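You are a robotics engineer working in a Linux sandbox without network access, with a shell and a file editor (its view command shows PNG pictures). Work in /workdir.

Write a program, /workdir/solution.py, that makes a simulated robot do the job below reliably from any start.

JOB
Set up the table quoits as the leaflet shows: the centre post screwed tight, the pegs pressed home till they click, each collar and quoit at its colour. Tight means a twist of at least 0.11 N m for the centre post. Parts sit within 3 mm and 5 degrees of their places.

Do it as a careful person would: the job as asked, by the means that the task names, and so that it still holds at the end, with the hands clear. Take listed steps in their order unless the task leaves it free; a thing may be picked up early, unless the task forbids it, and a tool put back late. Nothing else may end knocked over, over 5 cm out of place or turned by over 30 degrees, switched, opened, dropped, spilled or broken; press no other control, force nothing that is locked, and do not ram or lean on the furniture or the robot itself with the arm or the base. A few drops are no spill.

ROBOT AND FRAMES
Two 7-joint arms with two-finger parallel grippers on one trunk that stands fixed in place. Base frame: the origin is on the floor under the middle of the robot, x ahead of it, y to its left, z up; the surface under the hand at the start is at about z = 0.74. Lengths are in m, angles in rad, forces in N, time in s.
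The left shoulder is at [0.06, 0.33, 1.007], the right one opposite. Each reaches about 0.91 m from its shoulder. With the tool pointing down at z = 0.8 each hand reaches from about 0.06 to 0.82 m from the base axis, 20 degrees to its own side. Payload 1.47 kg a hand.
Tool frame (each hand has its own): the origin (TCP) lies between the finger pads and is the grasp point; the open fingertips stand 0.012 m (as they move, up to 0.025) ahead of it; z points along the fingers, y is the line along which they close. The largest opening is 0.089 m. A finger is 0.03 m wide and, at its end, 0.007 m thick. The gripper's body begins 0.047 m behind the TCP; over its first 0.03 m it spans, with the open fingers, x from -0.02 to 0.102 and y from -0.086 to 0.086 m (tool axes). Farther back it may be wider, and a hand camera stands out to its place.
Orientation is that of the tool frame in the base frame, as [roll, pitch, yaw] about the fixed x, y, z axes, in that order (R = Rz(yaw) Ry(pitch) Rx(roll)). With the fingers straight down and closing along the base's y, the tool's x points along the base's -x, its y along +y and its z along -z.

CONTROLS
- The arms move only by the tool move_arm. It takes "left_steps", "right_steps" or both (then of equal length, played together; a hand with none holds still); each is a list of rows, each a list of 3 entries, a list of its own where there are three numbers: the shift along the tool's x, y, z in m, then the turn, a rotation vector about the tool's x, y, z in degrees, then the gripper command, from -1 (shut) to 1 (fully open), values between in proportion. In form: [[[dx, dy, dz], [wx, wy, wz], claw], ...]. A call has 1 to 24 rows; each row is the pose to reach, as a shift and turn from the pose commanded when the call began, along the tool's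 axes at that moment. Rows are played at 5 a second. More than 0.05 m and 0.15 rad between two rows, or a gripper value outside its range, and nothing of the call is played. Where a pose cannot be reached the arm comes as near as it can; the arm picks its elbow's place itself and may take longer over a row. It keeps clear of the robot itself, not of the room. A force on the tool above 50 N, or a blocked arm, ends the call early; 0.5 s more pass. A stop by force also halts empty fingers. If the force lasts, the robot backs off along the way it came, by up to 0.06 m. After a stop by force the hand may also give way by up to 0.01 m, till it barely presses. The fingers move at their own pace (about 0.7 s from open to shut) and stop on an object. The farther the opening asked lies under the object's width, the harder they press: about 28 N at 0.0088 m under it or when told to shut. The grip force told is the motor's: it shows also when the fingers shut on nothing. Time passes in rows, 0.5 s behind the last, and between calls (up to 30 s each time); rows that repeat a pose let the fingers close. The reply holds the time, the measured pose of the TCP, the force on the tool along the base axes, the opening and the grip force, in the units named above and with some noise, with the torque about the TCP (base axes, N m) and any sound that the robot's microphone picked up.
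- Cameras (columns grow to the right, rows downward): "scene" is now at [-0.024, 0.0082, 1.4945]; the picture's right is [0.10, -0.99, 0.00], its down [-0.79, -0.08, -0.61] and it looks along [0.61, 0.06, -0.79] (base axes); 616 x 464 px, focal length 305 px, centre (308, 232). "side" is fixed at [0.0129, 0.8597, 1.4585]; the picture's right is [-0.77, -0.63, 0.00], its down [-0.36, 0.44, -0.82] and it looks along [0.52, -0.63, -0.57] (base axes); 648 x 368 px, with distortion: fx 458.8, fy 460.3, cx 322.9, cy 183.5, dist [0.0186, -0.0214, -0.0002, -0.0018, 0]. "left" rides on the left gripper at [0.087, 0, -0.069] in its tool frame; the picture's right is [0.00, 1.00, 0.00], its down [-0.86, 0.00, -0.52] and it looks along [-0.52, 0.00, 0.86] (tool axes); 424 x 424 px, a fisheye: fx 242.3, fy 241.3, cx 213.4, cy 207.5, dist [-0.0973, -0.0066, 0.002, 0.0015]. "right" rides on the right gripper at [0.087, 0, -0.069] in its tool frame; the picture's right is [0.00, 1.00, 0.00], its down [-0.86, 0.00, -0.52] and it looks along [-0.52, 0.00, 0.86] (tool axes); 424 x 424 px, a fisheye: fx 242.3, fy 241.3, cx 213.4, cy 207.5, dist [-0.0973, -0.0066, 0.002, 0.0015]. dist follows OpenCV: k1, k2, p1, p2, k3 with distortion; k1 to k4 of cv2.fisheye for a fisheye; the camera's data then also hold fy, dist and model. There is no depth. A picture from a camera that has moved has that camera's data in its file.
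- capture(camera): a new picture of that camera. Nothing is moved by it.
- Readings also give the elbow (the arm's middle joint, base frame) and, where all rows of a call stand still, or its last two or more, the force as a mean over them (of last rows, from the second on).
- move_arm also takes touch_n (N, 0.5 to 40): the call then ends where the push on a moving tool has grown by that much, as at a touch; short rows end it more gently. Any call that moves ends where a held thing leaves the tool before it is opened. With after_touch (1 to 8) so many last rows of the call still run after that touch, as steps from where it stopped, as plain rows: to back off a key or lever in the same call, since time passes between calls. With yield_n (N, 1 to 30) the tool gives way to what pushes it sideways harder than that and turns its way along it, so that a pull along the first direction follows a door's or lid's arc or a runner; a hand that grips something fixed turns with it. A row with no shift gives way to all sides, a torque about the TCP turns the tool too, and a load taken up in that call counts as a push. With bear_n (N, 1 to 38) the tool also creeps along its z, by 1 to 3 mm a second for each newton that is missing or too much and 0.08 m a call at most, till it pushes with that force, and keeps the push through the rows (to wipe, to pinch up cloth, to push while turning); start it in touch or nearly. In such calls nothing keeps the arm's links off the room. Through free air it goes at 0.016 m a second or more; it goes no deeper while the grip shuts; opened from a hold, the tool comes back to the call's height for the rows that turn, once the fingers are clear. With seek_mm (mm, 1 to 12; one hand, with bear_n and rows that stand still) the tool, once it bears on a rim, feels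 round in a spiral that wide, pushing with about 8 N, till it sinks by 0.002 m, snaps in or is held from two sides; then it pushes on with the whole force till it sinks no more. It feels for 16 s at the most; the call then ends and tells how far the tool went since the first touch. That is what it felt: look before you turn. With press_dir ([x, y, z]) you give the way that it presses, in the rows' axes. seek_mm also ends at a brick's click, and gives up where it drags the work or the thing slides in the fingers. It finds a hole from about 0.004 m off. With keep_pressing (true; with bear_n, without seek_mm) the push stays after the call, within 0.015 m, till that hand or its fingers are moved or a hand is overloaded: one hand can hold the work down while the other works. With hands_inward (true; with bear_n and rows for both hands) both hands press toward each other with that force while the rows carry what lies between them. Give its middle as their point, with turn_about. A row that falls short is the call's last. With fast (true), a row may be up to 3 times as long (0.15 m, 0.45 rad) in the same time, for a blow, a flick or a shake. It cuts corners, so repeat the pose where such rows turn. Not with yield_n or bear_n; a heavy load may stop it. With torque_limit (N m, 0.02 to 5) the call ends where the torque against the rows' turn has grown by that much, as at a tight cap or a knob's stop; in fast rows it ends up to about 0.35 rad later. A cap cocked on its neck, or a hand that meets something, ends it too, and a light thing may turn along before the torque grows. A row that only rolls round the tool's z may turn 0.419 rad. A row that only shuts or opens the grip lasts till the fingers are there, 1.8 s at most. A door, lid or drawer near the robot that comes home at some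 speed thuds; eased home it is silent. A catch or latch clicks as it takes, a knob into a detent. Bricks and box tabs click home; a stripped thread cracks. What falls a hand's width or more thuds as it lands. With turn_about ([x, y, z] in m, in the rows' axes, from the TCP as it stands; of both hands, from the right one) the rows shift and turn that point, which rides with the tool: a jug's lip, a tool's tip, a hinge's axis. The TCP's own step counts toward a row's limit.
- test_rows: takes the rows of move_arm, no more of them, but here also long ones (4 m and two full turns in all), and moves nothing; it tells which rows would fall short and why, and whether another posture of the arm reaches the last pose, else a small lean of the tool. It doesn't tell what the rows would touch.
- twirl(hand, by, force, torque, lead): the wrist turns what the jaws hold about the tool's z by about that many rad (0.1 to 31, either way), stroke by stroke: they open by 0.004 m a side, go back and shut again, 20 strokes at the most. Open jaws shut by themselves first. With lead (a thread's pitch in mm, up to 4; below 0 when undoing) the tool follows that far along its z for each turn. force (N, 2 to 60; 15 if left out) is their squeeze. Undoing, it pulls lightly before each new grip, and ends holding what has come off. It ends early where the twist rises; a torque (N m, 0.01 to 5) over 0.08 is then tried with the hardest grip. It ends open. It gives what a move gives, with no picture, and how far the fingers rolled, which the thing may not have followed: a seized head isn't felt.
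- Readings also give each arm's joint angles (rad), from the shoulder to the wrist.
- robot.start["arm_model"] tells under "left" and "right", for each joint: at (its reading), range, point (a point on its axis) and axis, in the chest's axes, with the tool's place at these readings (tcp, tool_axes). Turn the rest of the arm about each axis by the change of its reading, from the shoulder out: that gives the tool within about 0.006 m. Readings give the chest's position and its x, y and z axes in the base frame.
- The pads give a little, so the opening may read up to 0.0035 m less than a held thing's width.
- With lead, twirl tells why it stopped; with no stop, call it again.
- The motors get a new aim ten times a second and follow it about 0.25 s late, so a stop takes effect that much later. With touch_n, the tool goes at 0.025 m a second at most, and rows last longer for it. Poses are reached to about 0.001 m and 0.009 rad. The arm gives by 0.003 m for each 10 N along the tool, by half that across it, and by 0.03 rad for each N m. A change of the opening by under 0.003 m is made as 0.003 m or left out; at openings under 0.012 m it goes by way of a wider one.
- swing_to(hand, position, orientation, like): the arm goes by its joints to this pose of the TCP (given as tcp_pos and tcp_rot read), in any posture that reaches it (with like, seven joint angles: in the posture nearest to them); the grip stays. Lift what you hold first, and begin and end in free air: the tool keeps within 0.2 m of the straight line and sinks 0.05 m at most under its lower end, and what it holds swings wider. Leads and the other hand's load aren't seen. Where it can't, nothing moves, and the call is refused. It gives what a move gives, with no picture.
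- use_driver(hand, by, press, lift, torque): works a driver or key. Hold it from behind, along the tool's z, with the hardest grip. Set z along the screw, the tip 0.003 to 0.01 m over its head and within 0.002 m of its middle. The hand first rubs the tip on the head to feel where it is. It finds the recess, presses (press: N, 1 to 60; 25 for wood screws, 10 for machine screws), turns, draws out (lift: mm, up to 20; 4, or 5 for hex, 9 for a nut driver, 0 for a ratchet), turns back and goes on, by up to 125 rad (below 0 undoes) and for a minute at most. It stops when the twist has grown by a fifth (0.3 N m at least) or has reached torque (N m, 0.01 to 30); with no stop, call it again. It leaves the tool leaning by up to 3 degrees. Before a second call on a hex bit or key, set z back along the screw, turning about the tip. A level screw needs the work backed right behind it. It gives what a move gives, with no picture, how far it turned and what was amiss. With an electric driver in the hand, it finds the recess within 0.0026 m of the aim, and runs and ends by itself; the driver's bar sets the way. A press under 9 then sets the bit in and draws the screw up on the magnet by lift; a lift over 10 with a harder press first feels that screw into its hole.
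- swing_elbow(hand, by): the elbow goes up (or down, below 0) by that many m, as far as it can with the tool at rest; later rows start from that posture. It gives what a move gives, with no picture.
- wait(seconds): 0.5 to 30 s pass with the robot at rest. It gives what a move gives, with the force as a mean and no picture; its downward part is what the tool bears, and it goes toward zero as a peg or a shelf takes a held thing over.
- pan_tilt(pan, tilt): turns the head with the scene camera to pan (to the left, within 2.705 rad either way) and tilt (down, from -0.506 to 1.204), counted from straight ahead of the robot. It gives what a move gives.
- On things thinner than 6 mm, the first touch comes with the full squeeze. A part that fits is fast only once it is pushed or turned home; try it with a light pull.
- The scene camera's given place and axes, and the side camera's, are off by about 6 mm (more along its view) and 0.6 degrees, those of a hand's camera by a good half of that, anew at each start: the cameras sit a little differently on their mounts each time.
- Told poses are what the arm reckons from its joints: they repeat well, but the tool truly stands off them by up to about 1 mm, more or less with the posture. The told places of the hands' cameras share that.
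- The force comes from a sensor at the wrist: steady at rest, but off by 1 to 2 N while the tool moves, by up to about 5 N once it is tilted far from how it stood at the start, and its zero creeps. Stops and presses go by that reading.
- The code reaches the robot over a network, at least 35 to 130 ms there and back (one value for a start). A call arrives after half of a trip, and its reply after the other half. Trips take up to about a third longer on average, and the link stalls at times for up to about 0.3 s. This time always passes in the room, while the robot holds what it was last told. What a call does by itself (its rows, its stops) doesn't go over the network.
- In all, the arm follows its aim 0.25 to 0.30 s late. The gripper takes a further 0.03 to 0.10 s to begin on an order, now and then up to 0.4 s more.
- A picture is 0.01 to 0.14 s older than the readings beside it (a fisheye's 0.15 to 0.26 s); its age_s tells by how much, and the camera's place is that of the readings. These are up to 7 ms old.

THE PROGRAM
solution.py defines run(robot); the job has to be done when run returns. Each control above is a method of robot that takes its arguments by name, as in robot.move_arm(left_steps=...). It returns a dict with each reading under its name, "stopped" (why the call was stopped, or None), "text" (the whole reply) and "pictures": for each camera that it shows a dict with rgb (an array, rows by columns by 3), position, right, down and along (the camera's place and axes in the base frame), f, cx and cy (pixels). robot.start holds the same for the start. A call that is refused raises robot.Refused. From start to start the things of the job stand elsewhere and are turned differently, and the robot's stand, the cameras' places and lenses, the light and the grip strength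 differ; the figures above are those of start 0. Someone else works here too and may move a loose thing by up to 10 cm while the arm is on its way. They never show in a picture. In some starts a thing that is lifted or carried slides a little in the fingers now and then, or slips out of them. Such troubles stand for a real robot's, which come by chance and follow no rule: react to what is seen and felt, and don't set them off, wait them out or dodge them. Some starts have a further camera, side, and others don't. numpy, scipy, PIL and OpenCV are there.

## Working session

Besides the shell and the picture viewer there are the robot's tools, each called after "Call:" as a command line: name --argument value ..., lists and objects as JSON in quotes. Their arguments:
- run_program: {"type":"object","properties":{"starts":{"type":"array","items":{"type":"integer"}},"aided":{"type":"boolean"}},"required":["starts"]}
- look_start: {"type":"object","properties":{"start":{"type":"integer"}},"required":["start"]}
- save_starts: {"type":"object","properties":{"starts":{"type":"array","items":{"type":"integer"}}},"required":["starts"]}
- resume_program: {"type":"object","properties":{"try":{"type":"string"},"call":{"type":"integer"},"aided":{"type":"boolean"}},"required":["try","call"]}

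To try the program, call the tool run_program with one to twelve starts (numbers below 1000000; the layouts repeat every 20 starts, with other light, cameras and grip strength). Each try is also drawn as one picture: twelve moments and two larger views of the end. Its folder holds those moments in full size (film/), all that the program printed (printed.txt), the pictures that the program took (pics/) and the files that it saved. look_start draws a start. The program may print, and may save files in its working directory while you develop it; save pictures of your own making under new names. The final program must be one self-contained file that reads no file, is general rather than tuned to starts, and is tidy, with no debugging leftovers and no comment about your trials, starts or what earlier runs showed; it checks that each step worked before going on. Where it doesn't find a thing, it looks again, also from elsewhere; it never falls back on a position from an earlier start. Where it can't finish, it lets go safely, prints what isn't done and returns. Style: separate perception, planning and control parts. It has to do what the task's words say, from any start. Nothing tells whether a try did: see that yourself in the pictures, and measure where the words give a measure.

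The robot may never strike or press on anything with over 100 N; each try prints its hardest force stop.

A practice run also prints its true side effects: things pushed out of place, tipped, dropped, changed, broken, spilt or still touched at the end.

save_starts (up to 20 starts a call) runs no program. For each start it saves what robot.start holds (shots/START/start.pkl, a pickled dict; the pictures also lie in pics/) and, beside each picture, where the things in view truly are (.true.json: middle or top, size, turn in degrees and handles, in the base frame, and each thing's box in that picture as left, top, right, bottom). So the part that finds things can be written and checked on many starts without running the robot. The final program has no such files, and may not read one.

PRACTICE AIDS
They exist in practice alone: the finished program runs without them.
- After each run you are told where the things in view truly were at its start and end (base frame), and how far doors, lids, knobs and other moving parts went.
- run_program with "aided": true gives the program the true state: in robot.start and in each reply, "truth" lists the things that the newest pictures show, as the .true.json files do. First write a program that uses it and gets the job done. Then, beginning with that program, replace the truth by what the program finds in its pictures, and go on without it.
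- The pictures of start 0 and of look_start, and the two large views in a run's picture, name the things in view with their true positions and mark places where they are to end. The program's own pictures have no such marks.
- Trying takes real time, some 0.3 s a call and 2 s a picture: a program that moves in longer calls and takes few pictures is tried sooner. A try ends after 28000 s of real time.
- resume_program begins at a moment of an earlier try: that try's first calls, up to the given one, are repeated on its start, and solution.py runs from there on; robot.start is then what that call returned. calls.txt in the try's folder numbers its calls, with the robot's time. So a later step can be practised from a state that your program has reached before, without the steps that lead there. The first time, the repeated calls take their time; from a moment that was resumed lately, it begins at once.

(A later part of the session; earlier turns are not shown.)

```bash
cd /workdir; cat src/20_vision.py
```

```text
# ----------------------------------------------------------------------------
# Perception: pictures, edge fitting and search
# ----------------------------------------------------------------------------

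TABLE_COLOUR = np.array([0.85, 1.0, 0.88], np.float32)
# colour: (middle hue, hue range with full score, with no score, saturation with no score, with full score)
HUES = {"wood": (30, 11, 16, 0.16, 0.32), "round wood": (40, 20, 38, 0.12, 0.24), "table": (135, 45, 70, 0.05, 0.1),
        "yellow": (48, 15, 20, 0.3, 0.5), "red": (-8, 17, 26, 0.25, 0.45),
        "green": (138, 28, 45, 0.24, 0.42), "blue": (222, 20, 35, 0.25, 0.45)}
PAINTS = ("yellow", "red", "green", "blue")


class Camera:
    """What is learnt about a hand camera: how it sits on its mount, and its colour cast."""

    def __init__(self):
        self.mount = np.eye(4)
        self.table_colour = None

    def balance(self, rgb):
        """The picture scaled so that the table top has its standard colour, and overexposed white stays white."""
        pixels = cv2.blur(rgb, (5, 5))[20:290:3, 60:364:3].reshape(-1, 3)
        pixels = pixels[pixels.mean(1) > 35]
        chroma = pixels / pixels.sum(1, keepdims=True)
        if self.table_colour is None:
            greenness = np.where(np.ptp(chroma, axis=1) < 0.11, chroma[:, 1], 0)
            low, high = np.percentile(greenness, (78, 95))
            self.table_colour = np.median(pixels[(greenness >= low) & (greenness <= high)], axis=0)
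        for _ in range(3):
            near = np.linalg.norm((chroma - self.table_colour / self.table_colour.sum()) * (1, 2, 1), axis=1) < 0.025
            if near.mean() > 0.05:
                self.table_colour = np.median(pixels[near], axis=0)
        balanced = rgb * (TABLE_COLOUR / self.table_colour)
        overexposed = ramp(np.median(rgb, axis=2, keepdims=True), 235, 250) * ramp(rgb.min(2, keepdims=True), 190, 215)
        return balanced + overexposed * (balanced.max(2, keepdims=True) - balanced)


class View:
    """A picture of a hand camera, with the hand's pose and opening at the time."""

    def __init__(self, picture, camera, tool, opening):
        self.camera, self.tool, self.opening = camera, tool, opening
        self.told = frame(picture["position"])
        axes = np.column_stack([picture["right"], picture["down"], picture["along"]])
        self.told[:3, :3] = Rotation.from_matrix(axes).as_matrix()
        self.focal = np.array([picture["f"], picture.get("fy", picture["f"])])
        self.centre = np.array([picture["cx"], picture["cy"]])
        self.distortion = np.r_[np.asarray(picture["dist"])[::-1], 1.0]
        self.rgb = camera.balance(np.asarray(picture["rgb"], np.float32))
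        self.hsv = cv2.cvtColor(cv2.GaussianBlur(self.rgb, (0, 0), 0.7), cv2.COLOR_RGB2HSV)
        self.scores = {}

    @property
    def pose(self):
        return self.told @ self.camera.mount

    def project(self, points, pose=None):
        local = apply(inverse(self.pose if pose is None else pose), points)
        radius = np.linalg.norm(local[..., :2], axis=-1, keepdims=True) + 1e-12
        angle = np.minimum(np.arctan2(radius, local[..., 2:]), 1.5)
        return self.centre + self.focal * local[..., :2] / radius * angle * np.polyval(self.distortion, angle ** 2)

    def sees(self, points, spheres=NO_SPHERES):
        """Which points are in the picture and hidden neither by the hand nor by the spheres."""
        pixels = self.project(points)
        seen = (np.linalg.norm(pixels - self.centre, axis=1) < 222) & (abs(pixels - 212) < 205).all(1)
        eye = self.pose[:3, 3]
        origin = apply(inverse(self.tool), eye)
        rays = (points - eye) @ self.tool[:3, :3] + 1e-12
        for low, high in hand_boxes(self.opening)[:13]:
            a, b = (low - 0.0012 - origin) / rays, (high + 0.0012 - origin) / rays
            enter, leave = np.minimum(a, b).max(1), np.maximum(a, b).min(1)
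            seen &= ~((enter < leave) & (enter < 1) & (leave > 0))
        if len(spheres):
            centres = spheres[:, :3] - eye
            along = unit(points - eye) @ centres.T
            hit = (centres ** 2).sum(1) - along ** 2 < (spheres[:, 3] + 0.001) ** 2
            seen &= ~(hit & (along > 0) & (along < np.linalg.norm(points - eye, axis=1)[:, None] - 0.002)).any(1)
        return seen

    def score(self, colour):
        """How much each pixel is of that colour, from 0 to about 1."""
        if colour not in self.scores:
            self.scores[colour] = self._score(colour).astype(np.float32)
        return self.scores[colour]

    def _score(self, colour):
        hue, saturation, value = np.moveaxis(self.hsv, 2, 0)
        if colour == "light":
            return np.log(value + 0.05)
        if colour == "grey":
            return ramp(saturation, 0.3, 0.18) * (1 - self.score("table"))
        if colour == "white":
            return self.score("grey") * ramp(value, 0.8, 1.2)
        if colour == "white edge":
            return 1.7 * self.score("grey") * np.clip(np.log(value / 0.35 + 1e-6), 0, 1.5)
        middle, full, none, pale, vivid = HUES[colour]
        score = ramp(abs((hue - middle + 180) % 360 - 180), none, full) * ramp(saturation, pale, vivid)
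        if colour == "table":
            score = score * ramp(saturation, 0.42, 0.3) * ramp(value, 1.4, 1.25)
        elif colour == "yellow":
            # In shade yellow takes on the hue of wood, but grows more vivid.
            score = score * ramp(hue + 40 * saturation, 61, 66)
        elif "wood" in colour:
            score = score * (1 - self.score("yellow") * ramp(saturation, 0.5, 0.62))
        return score * (ramp(value, 0.2, 0.35) if colour == "blue" else ramp(value, 0.08, 0.16))


def sample(image, pixels):
    pixels = pixels.astype(np.float32)
    return cv2.remap(image, pixels[..., 0], pixels[..., 1], cv2.INTER_LINEAR)


class Edges:
    """Where one view shows a shape's edges, sought within reach pixels of where they are expected."""

    def __init__(self, view, shape, pose, reach, spheres):
        self.view = view
        groups = shape.edges(apply(inverse(pose), view.pose[:3, 3]))
        colours = np.concatenate([[group[0]] * len(group[1]) for group in groups])
        points, tangents, outward = (np.vstack([group[i] for group in groups]) for i in (1, 2, 3))
        seen = view.sees(apply(pose, points), spheres)
        self.expected = int(seen.sum())
        colours, points, tangents, outward = colours[seen], points[seen], tangents[seen], outward[seen]
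        pixels = view.project(apply(pose, points))
        normals = unit(view.project(apply(pose, points + 1e-4 * tangents)) - pixels) @ np.array([[0, 1], [-1, 0]])
        away = view.project(apply(pose, points + 1e-4 * unit(outward))) - pixels
        normals *= np.sign((away * normals).sum(1, keepdims=True))
        offsets, found = self._search(colours, pixels, normals, reach) if self.expected else (np.zeros(0), seen[seen])
        self.points, self.normals = points[found], normals[found]
        self.targets = (pixels + offsets[:, None] * normals)[found]

    def _search(self, colours, pixels, normals, reach):
        steps = np.arange(-reach - 4, reach + 4.01, 0.5)
        lines = pixels[:, None] + steps[:, None] * normals[:, None]
        profile = np.zeros(lines.shape[:2], np.float32)
        for colour in set(colours):
            score = self.view.score("white edge" if colour == "white" else colour)
            profile[colours == colour] = sample(score, lines[colours == colour])
        fall = cv2.filter2D(profile, -1, np.array([[1, 1, 1, 1, 0.5, 0, -0.5, -1, -1, -1, -1]]) / 4.5)
        rgb = sample(self.view.rgb, lines)
        # Gloss hides the colour of round wood, so there any sharp change counts too.
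        change = cv2.filter2D(np.log(rgb + 0.1), -1, np.array([[1, 1, 1, 0, -1, -1, -1]]) / 3)
        change = np.minimum(np.linalg.norm(change, axis=2), 0.4) * (colours == "round wood")[:, None]
        strength = (0.7 * fall + 1.5 * change) * (abs(steps) <= reach)
        best = np.clip(np.argmax(strength * (1 - 0.3 * (steps / reach) ** 2), axis=1), 8, len(steps) - 9)
        rows = np.arange(len(best))
        window = rgb[rows[:, None], best[:, None] + np.arange(-5, 6)]
        # The edge of a painted part is where its colour ends, however dark its side is.
        window = window / (window.sum(2, keepdims=True) + 0.15) ** (0.7 * np.isin(colours, PAINTS))[:, None, None]
        contrast = window[:, :2].mean(1) - window[:, -2:].mean(1)
        slope = np.maximum(((window[:, :-2] - window[:, 2:]) * contrast[:, None]).sum(2), 0) ** 3 + 1e-15
        return steps[best] + slope @ np.arange(-2, 2.01, 0.5) / slope.sum(1), strength[rows, best] > 0.21

    def errors(self, pose, camera=None):
        return ((self.view.project(apply(pose, self.points), camera) - self.targets) * self.normals).sum(1)


def solve(errors, start, spread, scale):
    """Robust least squares of pixel errors; each unknown is held to zero within its spread."""
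    x, spread = np.array(start, float), np.asarray(spread, float)
    for _ in range(4):
        now = errors(x)
        jacobian = np.column_stack([(errors(x + step) - now) / 1e-6 for step in 1e-6 * np.eye(len(x))]) * spread
        weights = 1 / (1 + (now / scale) ** 2) ** 2
        normal = (jacobian.T * weights) @ jacobian + np.eye(len(x))
        x -= spread * np.linalg.solve(normal, (jacobian.T * weights) @ now + x / spread)
    return x


class Fit:
    """The pose near a guess at which a shape's edges match the views.

    spread tells how far the guess may be off along and about its own axes.
    A seventh unknown takes up the blur that makes a thing look fatter or thinner.
    match is the share of the edge points in sight that the views confirm;
    merit is less where it took much blur, as with a thing of another thickness.
    """

    def __init__(self, shape, guess, views, spread, spheres=NO_SPHERES, reach=8):
        x = np.zeros(7)
        spread = np.r_[np.maximum(spread, 1e-6), 0.2]

        def pose(x):
            return guess @ frame(x[:3], x[3:6])

        def errors(x):
            return np.concatenate([e.errors(pose(x)) for e in edges]) + x[6]

        for width in (reach, 0.7 * reach, 0.45 * reach, 2.5, 2):
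            width = max(2, round(width))
            edges = [Edges(view, shape, pose(x), width, spheres) for view in views]
            x = solve(errors, x, spread, 0.6 * width)
        self.pose, self.views = pose(x), views
        self.confirmed = int((abs(errors(x)) < 1.3).sum())
        self.expected = sum(e.expected for e in edges)
        self.match = self.confirmed / max(self.expected, 25)
        self.merit = self.match - 0.25 * abs(x[6])


def colour_share(ring, pose, views, spheres):
    """How much of the top of a ring at some pose has its colour in the views."""
    colour, _, points = ring.stencil[0]
    points = apply(pose, np.column_stack([points, np.full(len(points), ring.height / 2 - 0.002)]))
    colour = "grey" if colour == "white" else colour
    scores = [sample(view.score(colour), view.project(points)[None])[0, view.sees(points, spheres)] for view in views]
    return sum(score.sum() for score in scores) / max(sum(len(score) for score in scores), 1)


def relief(shape, pose, views, spheres):
    """How much a fallen part differs from what shows beside it, on the flank and in the view where it does least."""
    ends = (shape.tenon - shape.height / 2 + 0.006, shape.height / 2 - 0.006)
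    axis = apply(pose, grid([0], [0], np.linspace(*ends, 15)))
    least = 1.0
    for view in views:
        seen = axis[view.sees(axis, spheres)]
        if len(seen) >= 5:
            across = shape.width * unit(np.cross(pose[:3, 2], seen - view.pose[:3, 3]))
            lines = seen[:, None] + np.linspace(-0.75, 0.75, 13)[:, None] * across[:, None]
            profile = np.median(np.log(sample(view.rgb, view.project(lines)) + 0.1), axis=0)
            contrast = np.linalg.norm(profile - max(profile[4:9], key=sum), axis=1)
            least = min(least, contrast[:4].max(), contrast[9:].max())
    return least


def flat(shift, turn=0.0, height=0.0, lean=0.0):
    """The spread of a guess for a thing that lies or stands."""
    return np.array([shift, shift, height, lean, lean, turn])


def fit_held(shape, held, view):
    """The pose of a held part; it may have sunk between the pads, swung about them or been pushed aside."""
    swing = 0.01 if isinstance(shape, Stick) else 0.06
    steady = Fit(shape, held, [view], (0.0007, 0.0002, 0.0005, 0.003, 0.01, 0.003), reach=3)
    slid = Fit(shape, held, [view], (0.0007, 0.0002, 0.004, 0.003, swing, 0.003), reach=14)
    sunk = held[2, 3] - slid.pose[2, 3]
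    fits = [slid] if sunk > -0.0015 and slid.match > max(0.55, steady.match + (0.02 if sunk > 0.002 else 0.15)) else []
    if steady.match < 0.2:
        aside = Fit(shape, held, [view], (0.005, 0.0002, 0.0005, 0.003, 0.01, 0.003), reach=18)
        fits += [aside] if aside.match > 0.65 else []
    return max(fits, key=lambda fit: fit.merit).pose if fits else held


def calibrate(views, shape, guess):
    """Find how a camera sits on its mount from views of one level thing; gives the thing's pose and the match."""
    camera = views[0].camera
    start = camera.mount
    spread = np.r_[[0.003] * 3, [0.007] * 3, 0.02, 0.02, 0.1, [0.0003] * 3 * len(views)]

    def pose(x):
        return guess @ frame((x[6], x[7], 0), (0, 0, x[8]))

    def errors(x):
        mount = start @ frame(x[:3], x[3:6])
        return np.concatenate([e.errors(pose(x), shifted(e.view.told @ mount, slip))
                               for e, slip in zip(edges, x[9:].reshape(-1, 3))])

    x = np.zeros(len(spread))
    own = [Fit(shape, guess, [view], flat(0.01, 0.05, 0.004, 0.01), reach=14).pose for view in views]
    for reach, scale in ((3, 30.0), (3, 3.0), (3, 1.0)):
        edges = [Edges(view, shape, near, reach, NO_SPHERES) for view, near in zip(views, own)]
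        x = solve(errors, x, spread, scale)
    match = (abs(errors(x)) < 1.2).sum() / max(sum(e.expected for e in edges), 1)
    return start @ frame(x[:3], x[3:6]), pose(x), match


class Plan:
    """The table as the views show it from straight above."""
    cell = 0.0025
    corner = np.array([0.30, -0.80])
    size = (280, 680)

    def __init__(self, views):
        self.views = views
        self.cells = np.stack(np.indices(self.size), axis=-1) * self.cell + self.corner
        self.lookups = {}
        self.bare = self.score("table", TABLE) > 0.5
        top = self.filled(np.vstack(self.patches(self.bare, 0.03, bridge=0.02) or [self.cells.reshape(-1, 2)]))
        grey = (self.score("grey", TRAY) > 0.5) & top
        # The leaflet stands up, so in the table's plane it seems to reach far back.
        self.leaflet = next((patch for patch in self.patches(grey, 0.012) if patch[:, 0].max() > 0.95), None)
        self.field = top if self.leaflet is None else top & ~self.filled(self.leaflet, 0.003)
        self.trays = self.patches(grey & self.field, 0.02, bridge=0.06)
        self.field &= np.any([np.linalg.norm(self.cells - at[:2], axis=-1) < 0.88 for at in SHOULDER.values()], axis=0)

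    @classmethod
    def index(cls, points):
        cells = np.round((np.asarray(points)[:, :2] - cls.corner) / cls.cell).astype(int)
        return tuple(np.clip(cells, 0, np.array(cls.size) - 1).T)

    def _lookup(self, z):
        """For each view: the pixel and the weight of every cell at that height. Only the latest three are kept."""
        if z not in self.lookups:
            points = np.dstack([self.cells, np.full(self.size, z)])
            coarse = points[::2, ::2]
            self.lookups = dict([*self.lookups.items()][-2:] + [(z, [])])
            for view in self.views:
                rays = coarse.reshape(-1, 3) - view.pose[:3, 3]
                weight = view.sees(coarse.reshape(-1, 3)) * (unit(rays)[:, 2] < -0.5) / (rays ** 2).sum(1) ** 2
                weight = weight.reshape(coarse.shape[:2]).repeat(2, 0).repeat(2, 1).astype(np.float32)
                self.lookups[z].append((view.project(points).astype(np.float32), weight))
        return self.lookups[z]

    def layers(self, colour, z):
        """For each view: the colour's score at that height, and how well the view shows each cell."""
        return [(sample(view.score(colour), pixels), weight)
                for view, (pixels, weight) in zip(self.views, self._lookup(z))]

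    def score(self, colour, z):
        layers = self.layers(colour, z)
        return sum(score * weight for score, weight in layers) / (sum(weight for _, weight in layers) + 1e-6)

    def filled(self, points, margin=0.0):
        """The cells within a margin of the convex hull of some points."""
        cells = np.round((points - self.corner) / self.cell).astype(np.int32)[:, ::-1]
        mask = cv2.fillConvexPoly(np.zeros(self.size, np.uint8), cv2.convexHull(cells.copy()), 1)
        return cv2.distanceTransform(1 - mask, cv2.DIST_L2, 3) * self.cell <= margin

    def near(self, points, margin):
        """The cells within a margin of any of some points."""
        far = np.ones(self.size, np.uint8)
        far[self.index(points)] = 0
        return cv2.distanceTransform(far, cv2.DIST_L2, 5) * self.cell <= margin

    def peaks(self, score, least, count, apart):
        score = score * self.field
        for _ in range(count):
            cell = np.unravel_index(np.argmax(score), score.shape)
            if score[cell] < least:
                return
            yield cell
            score[np.linalg.norm(self.cells - self.cells[cell], axis=-1) < apart] = -1

    def lying(self, shape, count=4, floor=TRAY, within=True, before=None):
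        """Likely poses of a thing that lies flat, the best first; what an earlier plan shows too counts less."""
        z = floor + 0.009
        scores = {colour: self.score(colour, z) - (0.7 * before.score(colour, z) if before else 0)
                  for colour in {colour for colour, _, _ in shape.stencil}}
        radius = int(max(np.linalg.norm(points, axis=1).max() for _, _, points in shape.stencil) / self.cell) + 2
        best, best_yaw = np.full(self.size, -1.0), np.zeros(self.size)
        for yaw in shape.yaws:
            kernels = {colour: np.zeros((2 * radius + 1,) * 2, np.float32) for colour in scores}
            for colour, weight, points in shape.stencil:
                cells = np.round(points @ frame(turn=yaw * UP)[:2, :2].T / self.cell).astype(int) + radius
                np.add.at(kernels[colour], tuple(cells.T), weight / len(points))
            total = sum(cv2.filter2D(scores[colour], -1, kernels[colour], borderType=cv2.BORDER_CONSTANT)
                        for colour in scores)
            best_yaw[total > best] = yaw
            best = np.maximum(best, total)
        best = cv2.GaussianBlur(best, (0, 0), 0.8) * within
        return [frame((*self.cells[cell], floor + shape.height / 2 - 0.002), best_yaw[cell] * UP)
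                for cell in self.peaks(best, 0.2, count, 0.025)]

    def standing(self, within, count=10):
        """Likely places of upright sticks: wood at every height in every view, and none round the tip."""
        layers = [layer for z in (RACK + 0.02, RACK + 0.04, RACK + 0.056) for layer in self.layers("round wood", z)]
        seen = sum((weight > 0).astype(np.float32) for _, weight in layers)
        doubt = sum((1 - score) * (weight > 0) for score, weight in layers) / np.maximum(seen, 1)
        ring = cv2.circle(np.zeros((13, 13), np.float32), (6, 6), 6, 1)
        free = np.max([cv2.filter2D((1 - score) * (weight > 0), -1, ring / ring.sum()) * score
                       for score, weight in layers[-len(self.views):]], axis=0)
        likely = cv2.GaussianBlur(np.exp(-8 * doubt) * free ** 2 * (seen >= 6), (0, 0), 1.0)
        return [self.cells[cell] for cell in self.peaks(likely * within, 0.05, count, 0.022)]

    def patches(self, mask, least_area, bridge=0.0):
        """The cells of each large patch of a mask, as points, with gaps up to bridge closed."""
        mask = cv2.morphologyEx(mask.astype(np.uint8), cv2.MORPH_OPEN, np.ones((5, 5), np.uint8))
        mask = cv2.morphologyEx(mask, cv2.MORPH_CLOSE, np.ones((int(bridge / self.cell) | 1,) * 2, np.uint8))
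        count, labels, stats, _ = cv2.connectedComponentsWithStats(mask)
        order = sorted(range(1, count), key=lambda i: -stats[i, cv2.CC_STAT_AREA])
        return [self.cells[labels == i] for i in order if stats[i, cv2.CC_STAT_AREA] * self.cell ** 2 > least_area]
```

```bash
cd /workdir; cat src/40_plan.py
```

```text
# ----------------------------------------------------------------------------
# Planning: reach, clearance, grips and routes
# ----------------------------------------------------------------------------

FINGERS_DOWN = np.diag([1.0, -1.0, -1.0, 1.0])
HEADINGS = np.radians(np.arange(0, 360, 10))
TILTS = np.radians([0, 8, 14, 20, 27, 34, 42])
STANDING_UP_TILTS = np.radians([58, 50, 42])
UPPER_ARM, FOREARM, HAND_LENGTH = 0.298, 0.351, 0.247
WRIST_OFFSET = 0.076                       # between the wrist's bend and the hand's axis
FOREARM_CRANK = 0.223                      # between the forearm's axis and the line from the elbow to the wrist
LONGEST_STRETCH = 0.644
OVERHEAD = DECK + POST.height + 0.014      # nothing of the kit stands higher than this


def hand_pose(position, heading, tilt=0.0):
    """Fingers down with the camera toward the heading, and the fingertips tilted that way too."""
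    return frame(position, heading * UP) @ frame(turn=(0, -tilt, 0)) @ FINGERS_DOWN


def bearing(hand, position):
    offset = position - SHOULDER[hand]
    return np.arctan2(offset[1], offset[0])


def coordinates(pose, near):
    """A hand's pose as position, heading (the one next to near) and tilt vector."""
    tilt = turn_between(-UP, pose[:3, 2])
    return np.r_[pose[:3, 3], near + wrap(yaw_of(frame(turn=-tilt) @ pose) - near), tilt[:2]]


def from_coordinates(values):
    return frame(values[:3], (*values[4:], 0)) @ hand_pose((0, 0, 0), values[3])


def posture(hand, pose):
    """How an arm reaches a pose with its elbow up: the wrist's distance, and the twist and bend of the wrist.

    The bend is below zero where the hand points outward and higher than the forearm does.
    """
    axis = pose[:3, 2]
    flange = pose[:3, 3] - HAND_LENGTH * axis - SHOULDER[hand]
    outward = unit(flange - axis * (flange @ axis))
    wrist = flange - WRIST_OFFSET * outward
    stretch = np.linalg.norm(wrist)
    dip = angle_of((stretch ** 2 + FOREARM ** 2 - UPPER_ARM ** 2) / (2 * stretch * FOREARM)) + FOREARM_CRANK
    forearm = Rotation.from_rotvec(dip * unit(np.cross(UP, wrist))).apply(wrist / stretch)
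    upward = axis[2] >= forearm[2] and axis @ unit(wrist * (1, 1, 0)) >= 0.5
    bend = angle_of(forearm @ axis)
    return stretch, angle_of(outward @ pose[:3, 0]), -bend if upward else bend


def strain(hand, pose):
    """How awkward a pose is for an arm; infinite where it is out of reach or the wrist might flip over."""
    stretch, twist, bend = posture(hand, pose)
    if stretch > LONGEST_STRETCH or twist > 2.6 or bend < 0.35 or pose[0, 3] < 0.25:
        return np.inf
    of_wrist = 0.05 * twist ** 2 + ramp(twist, 2.0, 2.6) + ramp(bend, 0.65, 0.35)
    return 1.5 * ramp(stretch, 0.61, LONGEST_STRETCH) ** 2 + of_wrist


def clearance(pose, opening, spheres):
    """The least gap between the hand and the spheres, up to 0.05 m."""
    local = (spheres[:, :3] - pose[:3, 3]) @ pose[:3, :3]
    gap = 0.05
    for low, high in hand_boxes(opening):
        outside = np.maximum(np.maximum(low - local, local - high), 0)
        gap = min(gap, (np.sqrt((outside ** 2).sum(1)) - spheres[:, 3]).min(initial=gap))
    return gap


def underside(shape, pose):
    return pose[2, 3] - (shape.width if is_on_side(pose) else shape.height) / 2


def neighbours(scene, part, pose):
    """The spheres round a part at some pose, without those of what it rests on."""
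    spheres = around(scene.spheres(part), pose[:3, 3], 0.3)
    return spheres[spheres[:, 2] > underside(part.shape, pose)]


def crowding(gap, wanted):
    return np.inf if gap < 0.0012 else 3 * ramp(gap, wanted, 0) ** 2


def floor_gap(scene, pose, width, opening):
    """How far the fingertips stay above the table or tray while they close."""
    tips = np.vstack([grid((-0.016, 0, 0.016), np.outer((-1, 1), (gap / 2, gap / 2 + 0.008)).ravel(), [fingertip(gap)])
                      for gap in (width, opening)])
    points = apply(pose, tips)
    return (points[:, 2] - scene.floor(points)).min()


def span(shape, on_part):
    """How wide a part is between the pads of a hand that has this pose in its frame."""
    return shape.height if abs(on_part[2, 1]) > 0.7 else shape.width


def overhang(shape, on_part):
    """How much wider a bar is between pads that lean against its sides."""
    return shape.height * abs(on_part[2, 1]) if isinstance(shape, Bar) else 0.0


def hand_on(shape, heading, tilt, setback=0.0, width=None):
    """The hand's pose in the frame of a part that it grips."""
    turned = hand_pose((0, 0, 0), heading, tilt)
    if isinstance(shape, Stick):
        return frame((0, 0, shape.height / 2 - 0.021)) @ turned @ frame((0, 0, -0.006))
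    # A low part is taken as far down as the lowest corner of the pads allows.
    depth = min(shape.height / 2 - 0.001, 0.009)
    behind = min(0.015, max(depth * np.tan(np.pi / 4 - tilt), 0.0012 / np.tan(tilt + 1e-6))) + setback
    corner = (-behind * np.cos(heading), -behind * np.sin(heading), -depth)
    return frame(corner) @ turned @ frame((0.015, 0, -fingertip(width or shape.width)))


def skewed(options, shape):
    """The holds also with the pads leaning against the part's sides."""
    pads = frame((0, 0, fingertip(shape.width) - 0.008))
    return [(on_part @ pads @ frame(turn=(skew, 0, 0)) @ inverse(pads), cost + 8 * abs(skew))
            for on_part, cost in options for skew in np.radians([0, -8, 8, -14, 14])]


def fallen_holds(shape, tilt, rough):
    """Holds across a fallen part near its top; the rough ones are anywhere along it, or from end to end."""
    def hold(along, heading, *details):
        return inverse(ON_SIDE) @ frame((along, 0, 0)) @ hand_on(Fallen(shape), heading, tilt, *details)

    if not rough:
        return [(hold(-max(shape.height / 2 - 0.019, 0), heading), 0.0) for heading in (0, np.pi)]
    options = skewed([(hold(along, heading), 20 * abs(along)) for heading in (0, np.pi)
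                      for along in np.linspace(-0.5, 0.5, 7) * (shape.height - shape.tenon)], shape)
    if tilt == 0 and shape.height < FULL_OPENING - 0.012:
        options += [(hold(0, heading, setback, shape.height), 2.0)
                    for heading in (-np.pi / 2, np.pi / 2) for setback in (-0.012, -0.006, 0, 0.006, 0.012)]
    return options


def holds(part, tilt, rough):
    """The hand's possible poses in the frame of a part, each with a cost. Rough ones only serve to move it."""
    shape = part.shape
    if is_on_side(part.pose):
        return fallen_holds(shape, tilt, rough)
    if isinstance(shape, Bar):
        options = [(hand_on(shape, heading, tilt, setback), 20 * setback)
                   for heading in (0, np.pi) for setback in (0.041, 0.05, 0.06)]
        return skewed(options, shape) if rough else options
    setbacks = (0.005, 0.009) if rough and tilt == 0 else (0.0,)
    return [(hand_on(shape, heading, tilt, setback), 0.0) for heading in HEADINGS for setback in setbacks]


class Grasp:
    def __init__(self, hand, on_part, opening, cost):
        self.hand, self.on_part, self.opening, self.cost = hand, on_part, opening, cost


def likeness(pose, other):
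    """How much two poses of a hand put the fingers in the same places, from 0 to 2."""
    same_line, same_way = (pose[:3, 1] @ other[:3, 1]) ** 2, np.allclose(pose[:3, :3], other[:3, :3], atol=0.3)
    return (same_line + same_way) * ramp(distance(pose, other), 0.025, 0.005)


def grasps(scene, part, hand, tilt, rough):
    """The ways of a hand to take a part at that tilt, the best first."""
    spheres = neighbours(scene, part, part.pose)
    found = []
    for on_part, cost in holds(part, tilt, rough):
        pose, width = part.pose @ on_part, span(part.shape, on_part)
        cost += max(strain(hand, pose), strain(hand, shifted(pose, 0.05 * UP)))
        cost += sum(likeness(pose, failed) for failed in part.missed)
        if not np.isfinite(cost):
            continue
        for play in (0.012, 0.007):
            opening = width + overhang(part.shape, on_part) + play
            rise = max(0.0, 0.0008 - floor_gap(scene, pose, width, opening))
            raised = shifted(pose, rise * UP)
            gap = min(clearance(shifted(raised, up * UP), opening, spheres) for up in (0, 0.03))
            total = cost + crowding(gap, 0.012) + 4 * rise / 0.003 + 60 * (0.012 - play)
            if np.isfinite(total) and rise < part.pose[2, 3] - underside(part.shape, part.pose) - 0.002:
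                found.append(Grasp(hand, inverse(part.pose) @ raised, opening, total))
    return sorted(found, key=lambda grasp: grasp.cost)


def can_be_taken(scene, part, rough):
    return any(grasps(scene, part, hand, tilt, rough) for tilt in TILTS for hand in HANDS)


def in_the_way(scene, part):
    """The nearest loose part beside this one that can be put elsewhere; None if there is none."""
    def gap(other):
        return np.linalg.norm(part.spheres[:, None, :3] - other.spheres[:, :3], axis=2).min()

    movable = [other for other in scene.loose() if other is not part and other.pose is not None
               and (is_on_side(other.pose) or not isinstance(other.shape, Stick))]
    return next((other for other in sorted(movable, key=gap) if gap(other) < 0.04
                 and any(can_be_taken(scene, other, rough) for rough in (False, True))), None)


class Placing:
    """How a held part goes to its target: turned by spin about its axis, and let go drop above it."""

    def __init__(self, spin, drop, cost):
        self.spin, self.drop, self.cost = spin, drop, cost


def placing(scene, part, hand, on_part, target):
    """The best way to bring a part that is held so to a target pose; None if there is none."""
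    shape, width = part.shape, span(part.shape, on_part)
    spheres, opening = neighbours(scene, part, target), width + 0.01
    threaded = isinstance(shape, (Collar, Quoit)) and distance(target, scene.target(part)) < 0.005
    best = None
    for spin in [0.0] if isinstance(shape, Bar) else HEADINGS:
        pose = target @ frame(turn=spin * UP) @ on_part
        tilt = np.pi - lean_of(pose)
        cost = max(strain(hand, pose), strain(hand, shifted(pose, (0.1 if threaded else 0.04) * UP))) + 3 * tilt
        if tilt > 1.0 or not np.isfinite(cost) or (best and cost > best.cost):
            continue
        # Where a tall stick meets the palm before the ring is down, the ring slides the rest.
        for drop in np.arange(0, 0.027, 0.002) if threaded else (0.0, 0.002, 0.004):
            low = shifted(pose, drop * UP)
            gap = clearance(low, opening, spheres)
            if gap > 0.0025 and lowest_point(low, width, NO_SPHERES) > underside(shape, target) - 0.001:
                gap = min(gap, clearance(shifted(low, 0.03 * UP), opening, spheres))
                total = cost + crowding(gap, 0.008) + crowding(clearance(low, opening, scene.leaflet), 0.035)
                total += drop * (200 if isinstance(shape, Quoit) else 60)
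                if np.isfinite(total) and (best is None or total < best.cost):
                    best = Placing(spin, drop, total)
                if gap > 0.004:
                    break
    return best


def transfer(scene, part, target, hands=HANDS, rough=False):
    """The best grasp from which a part can be brought to a target pose; None if there is none.

    A fallen part is taken with the fingers slanting toward its foot, and stood up by slanting them the other way.
    """
    tilts = STANDING_UP_TILTS if is_on_side(part.pose) and not is_on_side(target) else TILTS
    best, least = None, np.inf
    for tilt, hand in itertools.product(tilts, hands):
        if tilts is TILTS and 3 * tilt > least:
            break
        few = isinstance(part.shape, Bar) or is_on_side(part.pose)
        for grasp in grasps(scene, part, hand, tilt, rough)[:12 if few else 1]:
            way = placing(scene, part, hand, grasp.on_part, target) if grasp.cost < least else None
            if way and grasp.cost + way.cost < least:
                best, least = grasp, grasp.cost + way.cost
    return best


def fingertip_pose(shape, point, heading, tilt):
    """The pose with the shut fingertips on the top of a stick, or with their lowest edge as low as the point."""
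    pose = hand_pose(point, heading, tilt) @ frame((0.004 if tilt else 0.0, 0, -fingertip(0.0)))
    return pose if isinstance(shape, Stick) else shifted(pose, (point[2] - lowest_point(pose, 0.0, NO_SPHERES)) * UP)


def touching(scene, part, point, shift=np.zeros(3)):
    """How shut fingertips are best set on a point and shifted: (hand, first pose, last pose); None if they cannot be.

    The hand gets more upright on the way, which keeps the wrist bent as the arm folds.
    """
    spheres = around(scene.spheres(part), point, 0.3)
    beside = part.spheres if isinstance(part.shape, Bar) else NO_SPHERES
    best, least = None, np.inf
    for hand, heading, tilt in itertools.product(HANDS, HEADINGS, TILTS):
        way = [fingertip_pose(part.shape, point + gone, heading, tilt * (1 - 4 * np.linalg.norm(gone)))
               for gone in np.outer((0, 0.5, 1), shift)]
        cost = max(strain(hand, shifted(end, up * UP)) for end in way[::2] for up in (0, 0.025)) + 3 * tilt
        if cost < least and clearance(way[0], 0.0, beside) > 0.003:
            cost += crowding(min(clearance(step, 0.0, spheres) for step in way), 0.02)
            if cost < least:
                best, least = (hand, way[0], way[-1]), cost
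    return best


def drag_points(part, way):
    """Where the fingertips go to draw a flat part that way: behind a bar, into a quoit or onto a collar."""
    shape, middle = part.shape, part.pose[:3, 3]
    if isinstance(shape, Bar):
        side = abs(way @ part.pose[:3, :3]) @ shape.half
        return [middle - (side + apart) * way for apart in (0.012, 0.021)]
    if isinstance(shape, Quoit):
        return [middle + (0.003 - shape.height / 2) * UP]
    return [middle + shape.height / 2 * UP + 0.005 * way]


def dragging(scene, part):
    """How fingertips draw a flat part into the open or into reach, as touching gives it; None if they cannot."""
    own, others = part.spheres, neighbours(scene, part, part.pose)
    ground = scene.bare | scene.trays
    ground[Plan.index(np.vstack([own[:, :3] + by for by in circle(0.004, count=8)]))] = True

    def gap(shift):
        apart = np.linalg.norm(own[:, None, :2] + shift[:2] - others[:, :2], axis=2)
        return (apart - own[:, 3:] - others[:, 3]).min(initial=0.03)

    def merit(shift):
        away = min(np.linalg.norm((part.pose[:3, 3] + shift - shoulder)[:2]) for shoulder in SHOULDER.values())
        return gap(shift) - 0.25 * max(away - 0.65, 0)

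    def is_open(shift):
        before, after = scene.floor(own[:, :3]), scene.floor(own[:, :3] + shift)
        level = before.min() <= after.min() and after.max() <= before.max()
        return level and ground[Plan.index(own[:, :3] + shift)].mean() > 0.8 \
            and all(gap(share * shift) > min(gap(0 * shift), 0.003) - 0.001 for share in (0.15, 0.3, 0.5, 0.75, 1))

    if isinstance(part.shape, Bar):
        shifts = apply(frame(turn=yaw_of(part.pose) * UP), np.vstack([circle(0.05, count=4), circle(0.09, count=4)]))
    else:
        shifts = np.vstack([circle(0.03, count=16), circle(0.045, count=16)])
    shifts = [shift for shift in shifts if merit(shift) > merit(0 * shift) + 0.005 and is_open(shift)]
    for shift in sorted(shifts, key=merit, reverse=True)[:6]:
        for point in drag_points(part, unit(shift)):
            found = touching(scene, part, point, shift)
            if found:
                return found
    return None


def resting_places(scene, part):
    """Poses on the bare table, near the robot's middle, where a part can be put down and taken again."""
    fallen, long = is_on_side(part.pose), isinstance(part.shape, Bar)
    if long:
        footprint = grid(np.arange(-0.14, 0.141, 0.01), (-0.03, 0, 0.03), [0])
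    else:
        footprint = np.vstack([circle(radius, count=12) for radius in (0.015, 0.03, 0.045)])
    height = TABLE + (part.shape.width if fallen else part.shape.height) / 2
    spheres = scene.spheres(part)
    places = []
    for x, y, yaw in itertools.product(np.arange(0.4, 0.8, 0.02), np.arange(-0.3, 0.7, 0.02),
                                       np.radians([-90, -45, 0, 45, 90]) if long or fallen else [0.0]):
        pose = frame((x, y, height), yaw * UP)
        points = apply(pose, footprint)
        if scene.is_bare(points):
            near = around(spheres, pose[:3, 3], 0.25)
            gap = np.linalg.norm(points[::3, None, :2] - near[:, :2], axis=2).min(initial=0.04)
            if gap > 0.012:
                places.append((np.hypot(x - 0.5, y - scene.cross.pose[1, 3] / 2) - 3 * gap, pose))
    kept = []
    for _, pose in sorted(places, key=lambda entry: entry[0]):
        if all(distance(pose, other) > 0.05 or abs(yaw_of(pose) - yaw_of(other)) > 0.1 for other in kept):
            kept.append(pose)
    return [pose @ ON_SIDE if fallen else pose for pose in kept[:40]]


def within_reach(hand, pose):
    """The pose, drawn back toward the shoulder as far as the arm needs."""
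    for _ in range(40):
        if posture(hand, pose)[0] < LONGEST_STRETCH - 0.002:
            break
        pose = shifted(pose, 0.005 * unit((SHOULDER[hand] - pose[:3, 3]) * (1, 1, 0)))
    return pose


def viewpoint(scene, hand, point, height, heading, tilt):
    """A free pose with the camera at that height, looking at a point; None if there is none."""
    turned = hand_pose((0, 0, 0), heading, tilt)
    along = turned[:3, :3] @ CAMERA_ALONG
    eye = point + along * (height - point[2]) / along[2]
    pose = within_reach(hand, shifted(turned, eye - turned[:3, :3] @ CAMERA_AT))
    free = np.isfinite(strain(hand, pose)) and clearance(pose, FULL_OPENING, scene.spheres()) > 0.015
    return pose if free else None


def lowest_point(pose, opening, load):
    tips = apply(pose, grid((-0.015, 0.015), (-opening / 2, opening / 2), [fingertip(opening)]))
    held = carried(pose, load)
    return min(tips[:, 2].min(), (held[:, 2] - held[:, 3]).min(initial=np.inf))


def route(hand, start, goal, opening, spheres, load=NO_SPHERES):
    """Waypoints, as coordinates, that lead up, across and down to the goal; load is in the tool frame."""
    goal = coordinates(goal, bearing(hand, goal[:3, 3]))

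    def is_free(a, b):
        count = int(max(np.linalg.norm((b - a)[:3]) / 0.015, abs(b - a)[3:].max() / 0.12)) + 2
        for values in np.linspace(a, b, count):
            pose = from_coordinates(values)
            near = around(spheres, values, 0.25)
            held = carried(pose, load[::1 + len(load) // 40])
            gaps = np.linalg.norm(held[:, None, :3] - near[:, :3], axis=2) - held[:, 3:] - near[:, 3]
            if min(clearance(pose, opening, near), gaps.min(initial=1)) < 0.01:
                return False
        return True

    def raised(end, rise, back):
        pose = from_coordinates(end)
        rise += max(0.0, OVERHEAD - lowest_point(pose, opening, load))
        return np.r_[within_reach(hand, shifted(pose, (-back, 0, rise)))[:3, 3], end[3:]]

    for rise, back in ((0, 0), (0.02, 0), (0.04, 0), (0.02, 0.05), (0.06, 0.1), (0.12, 0.2)):
        middle = [raised(start, rise, 0), raised(start, rise, back), raised(goal, rise, back), raised(goal, rise, 0)]
        if all(is_free(a, b) for a, b in zip(middle, middle[1:])):
            return middle + [goal]
    raise Setback("there is no free way for the %s hand" % hand)
```

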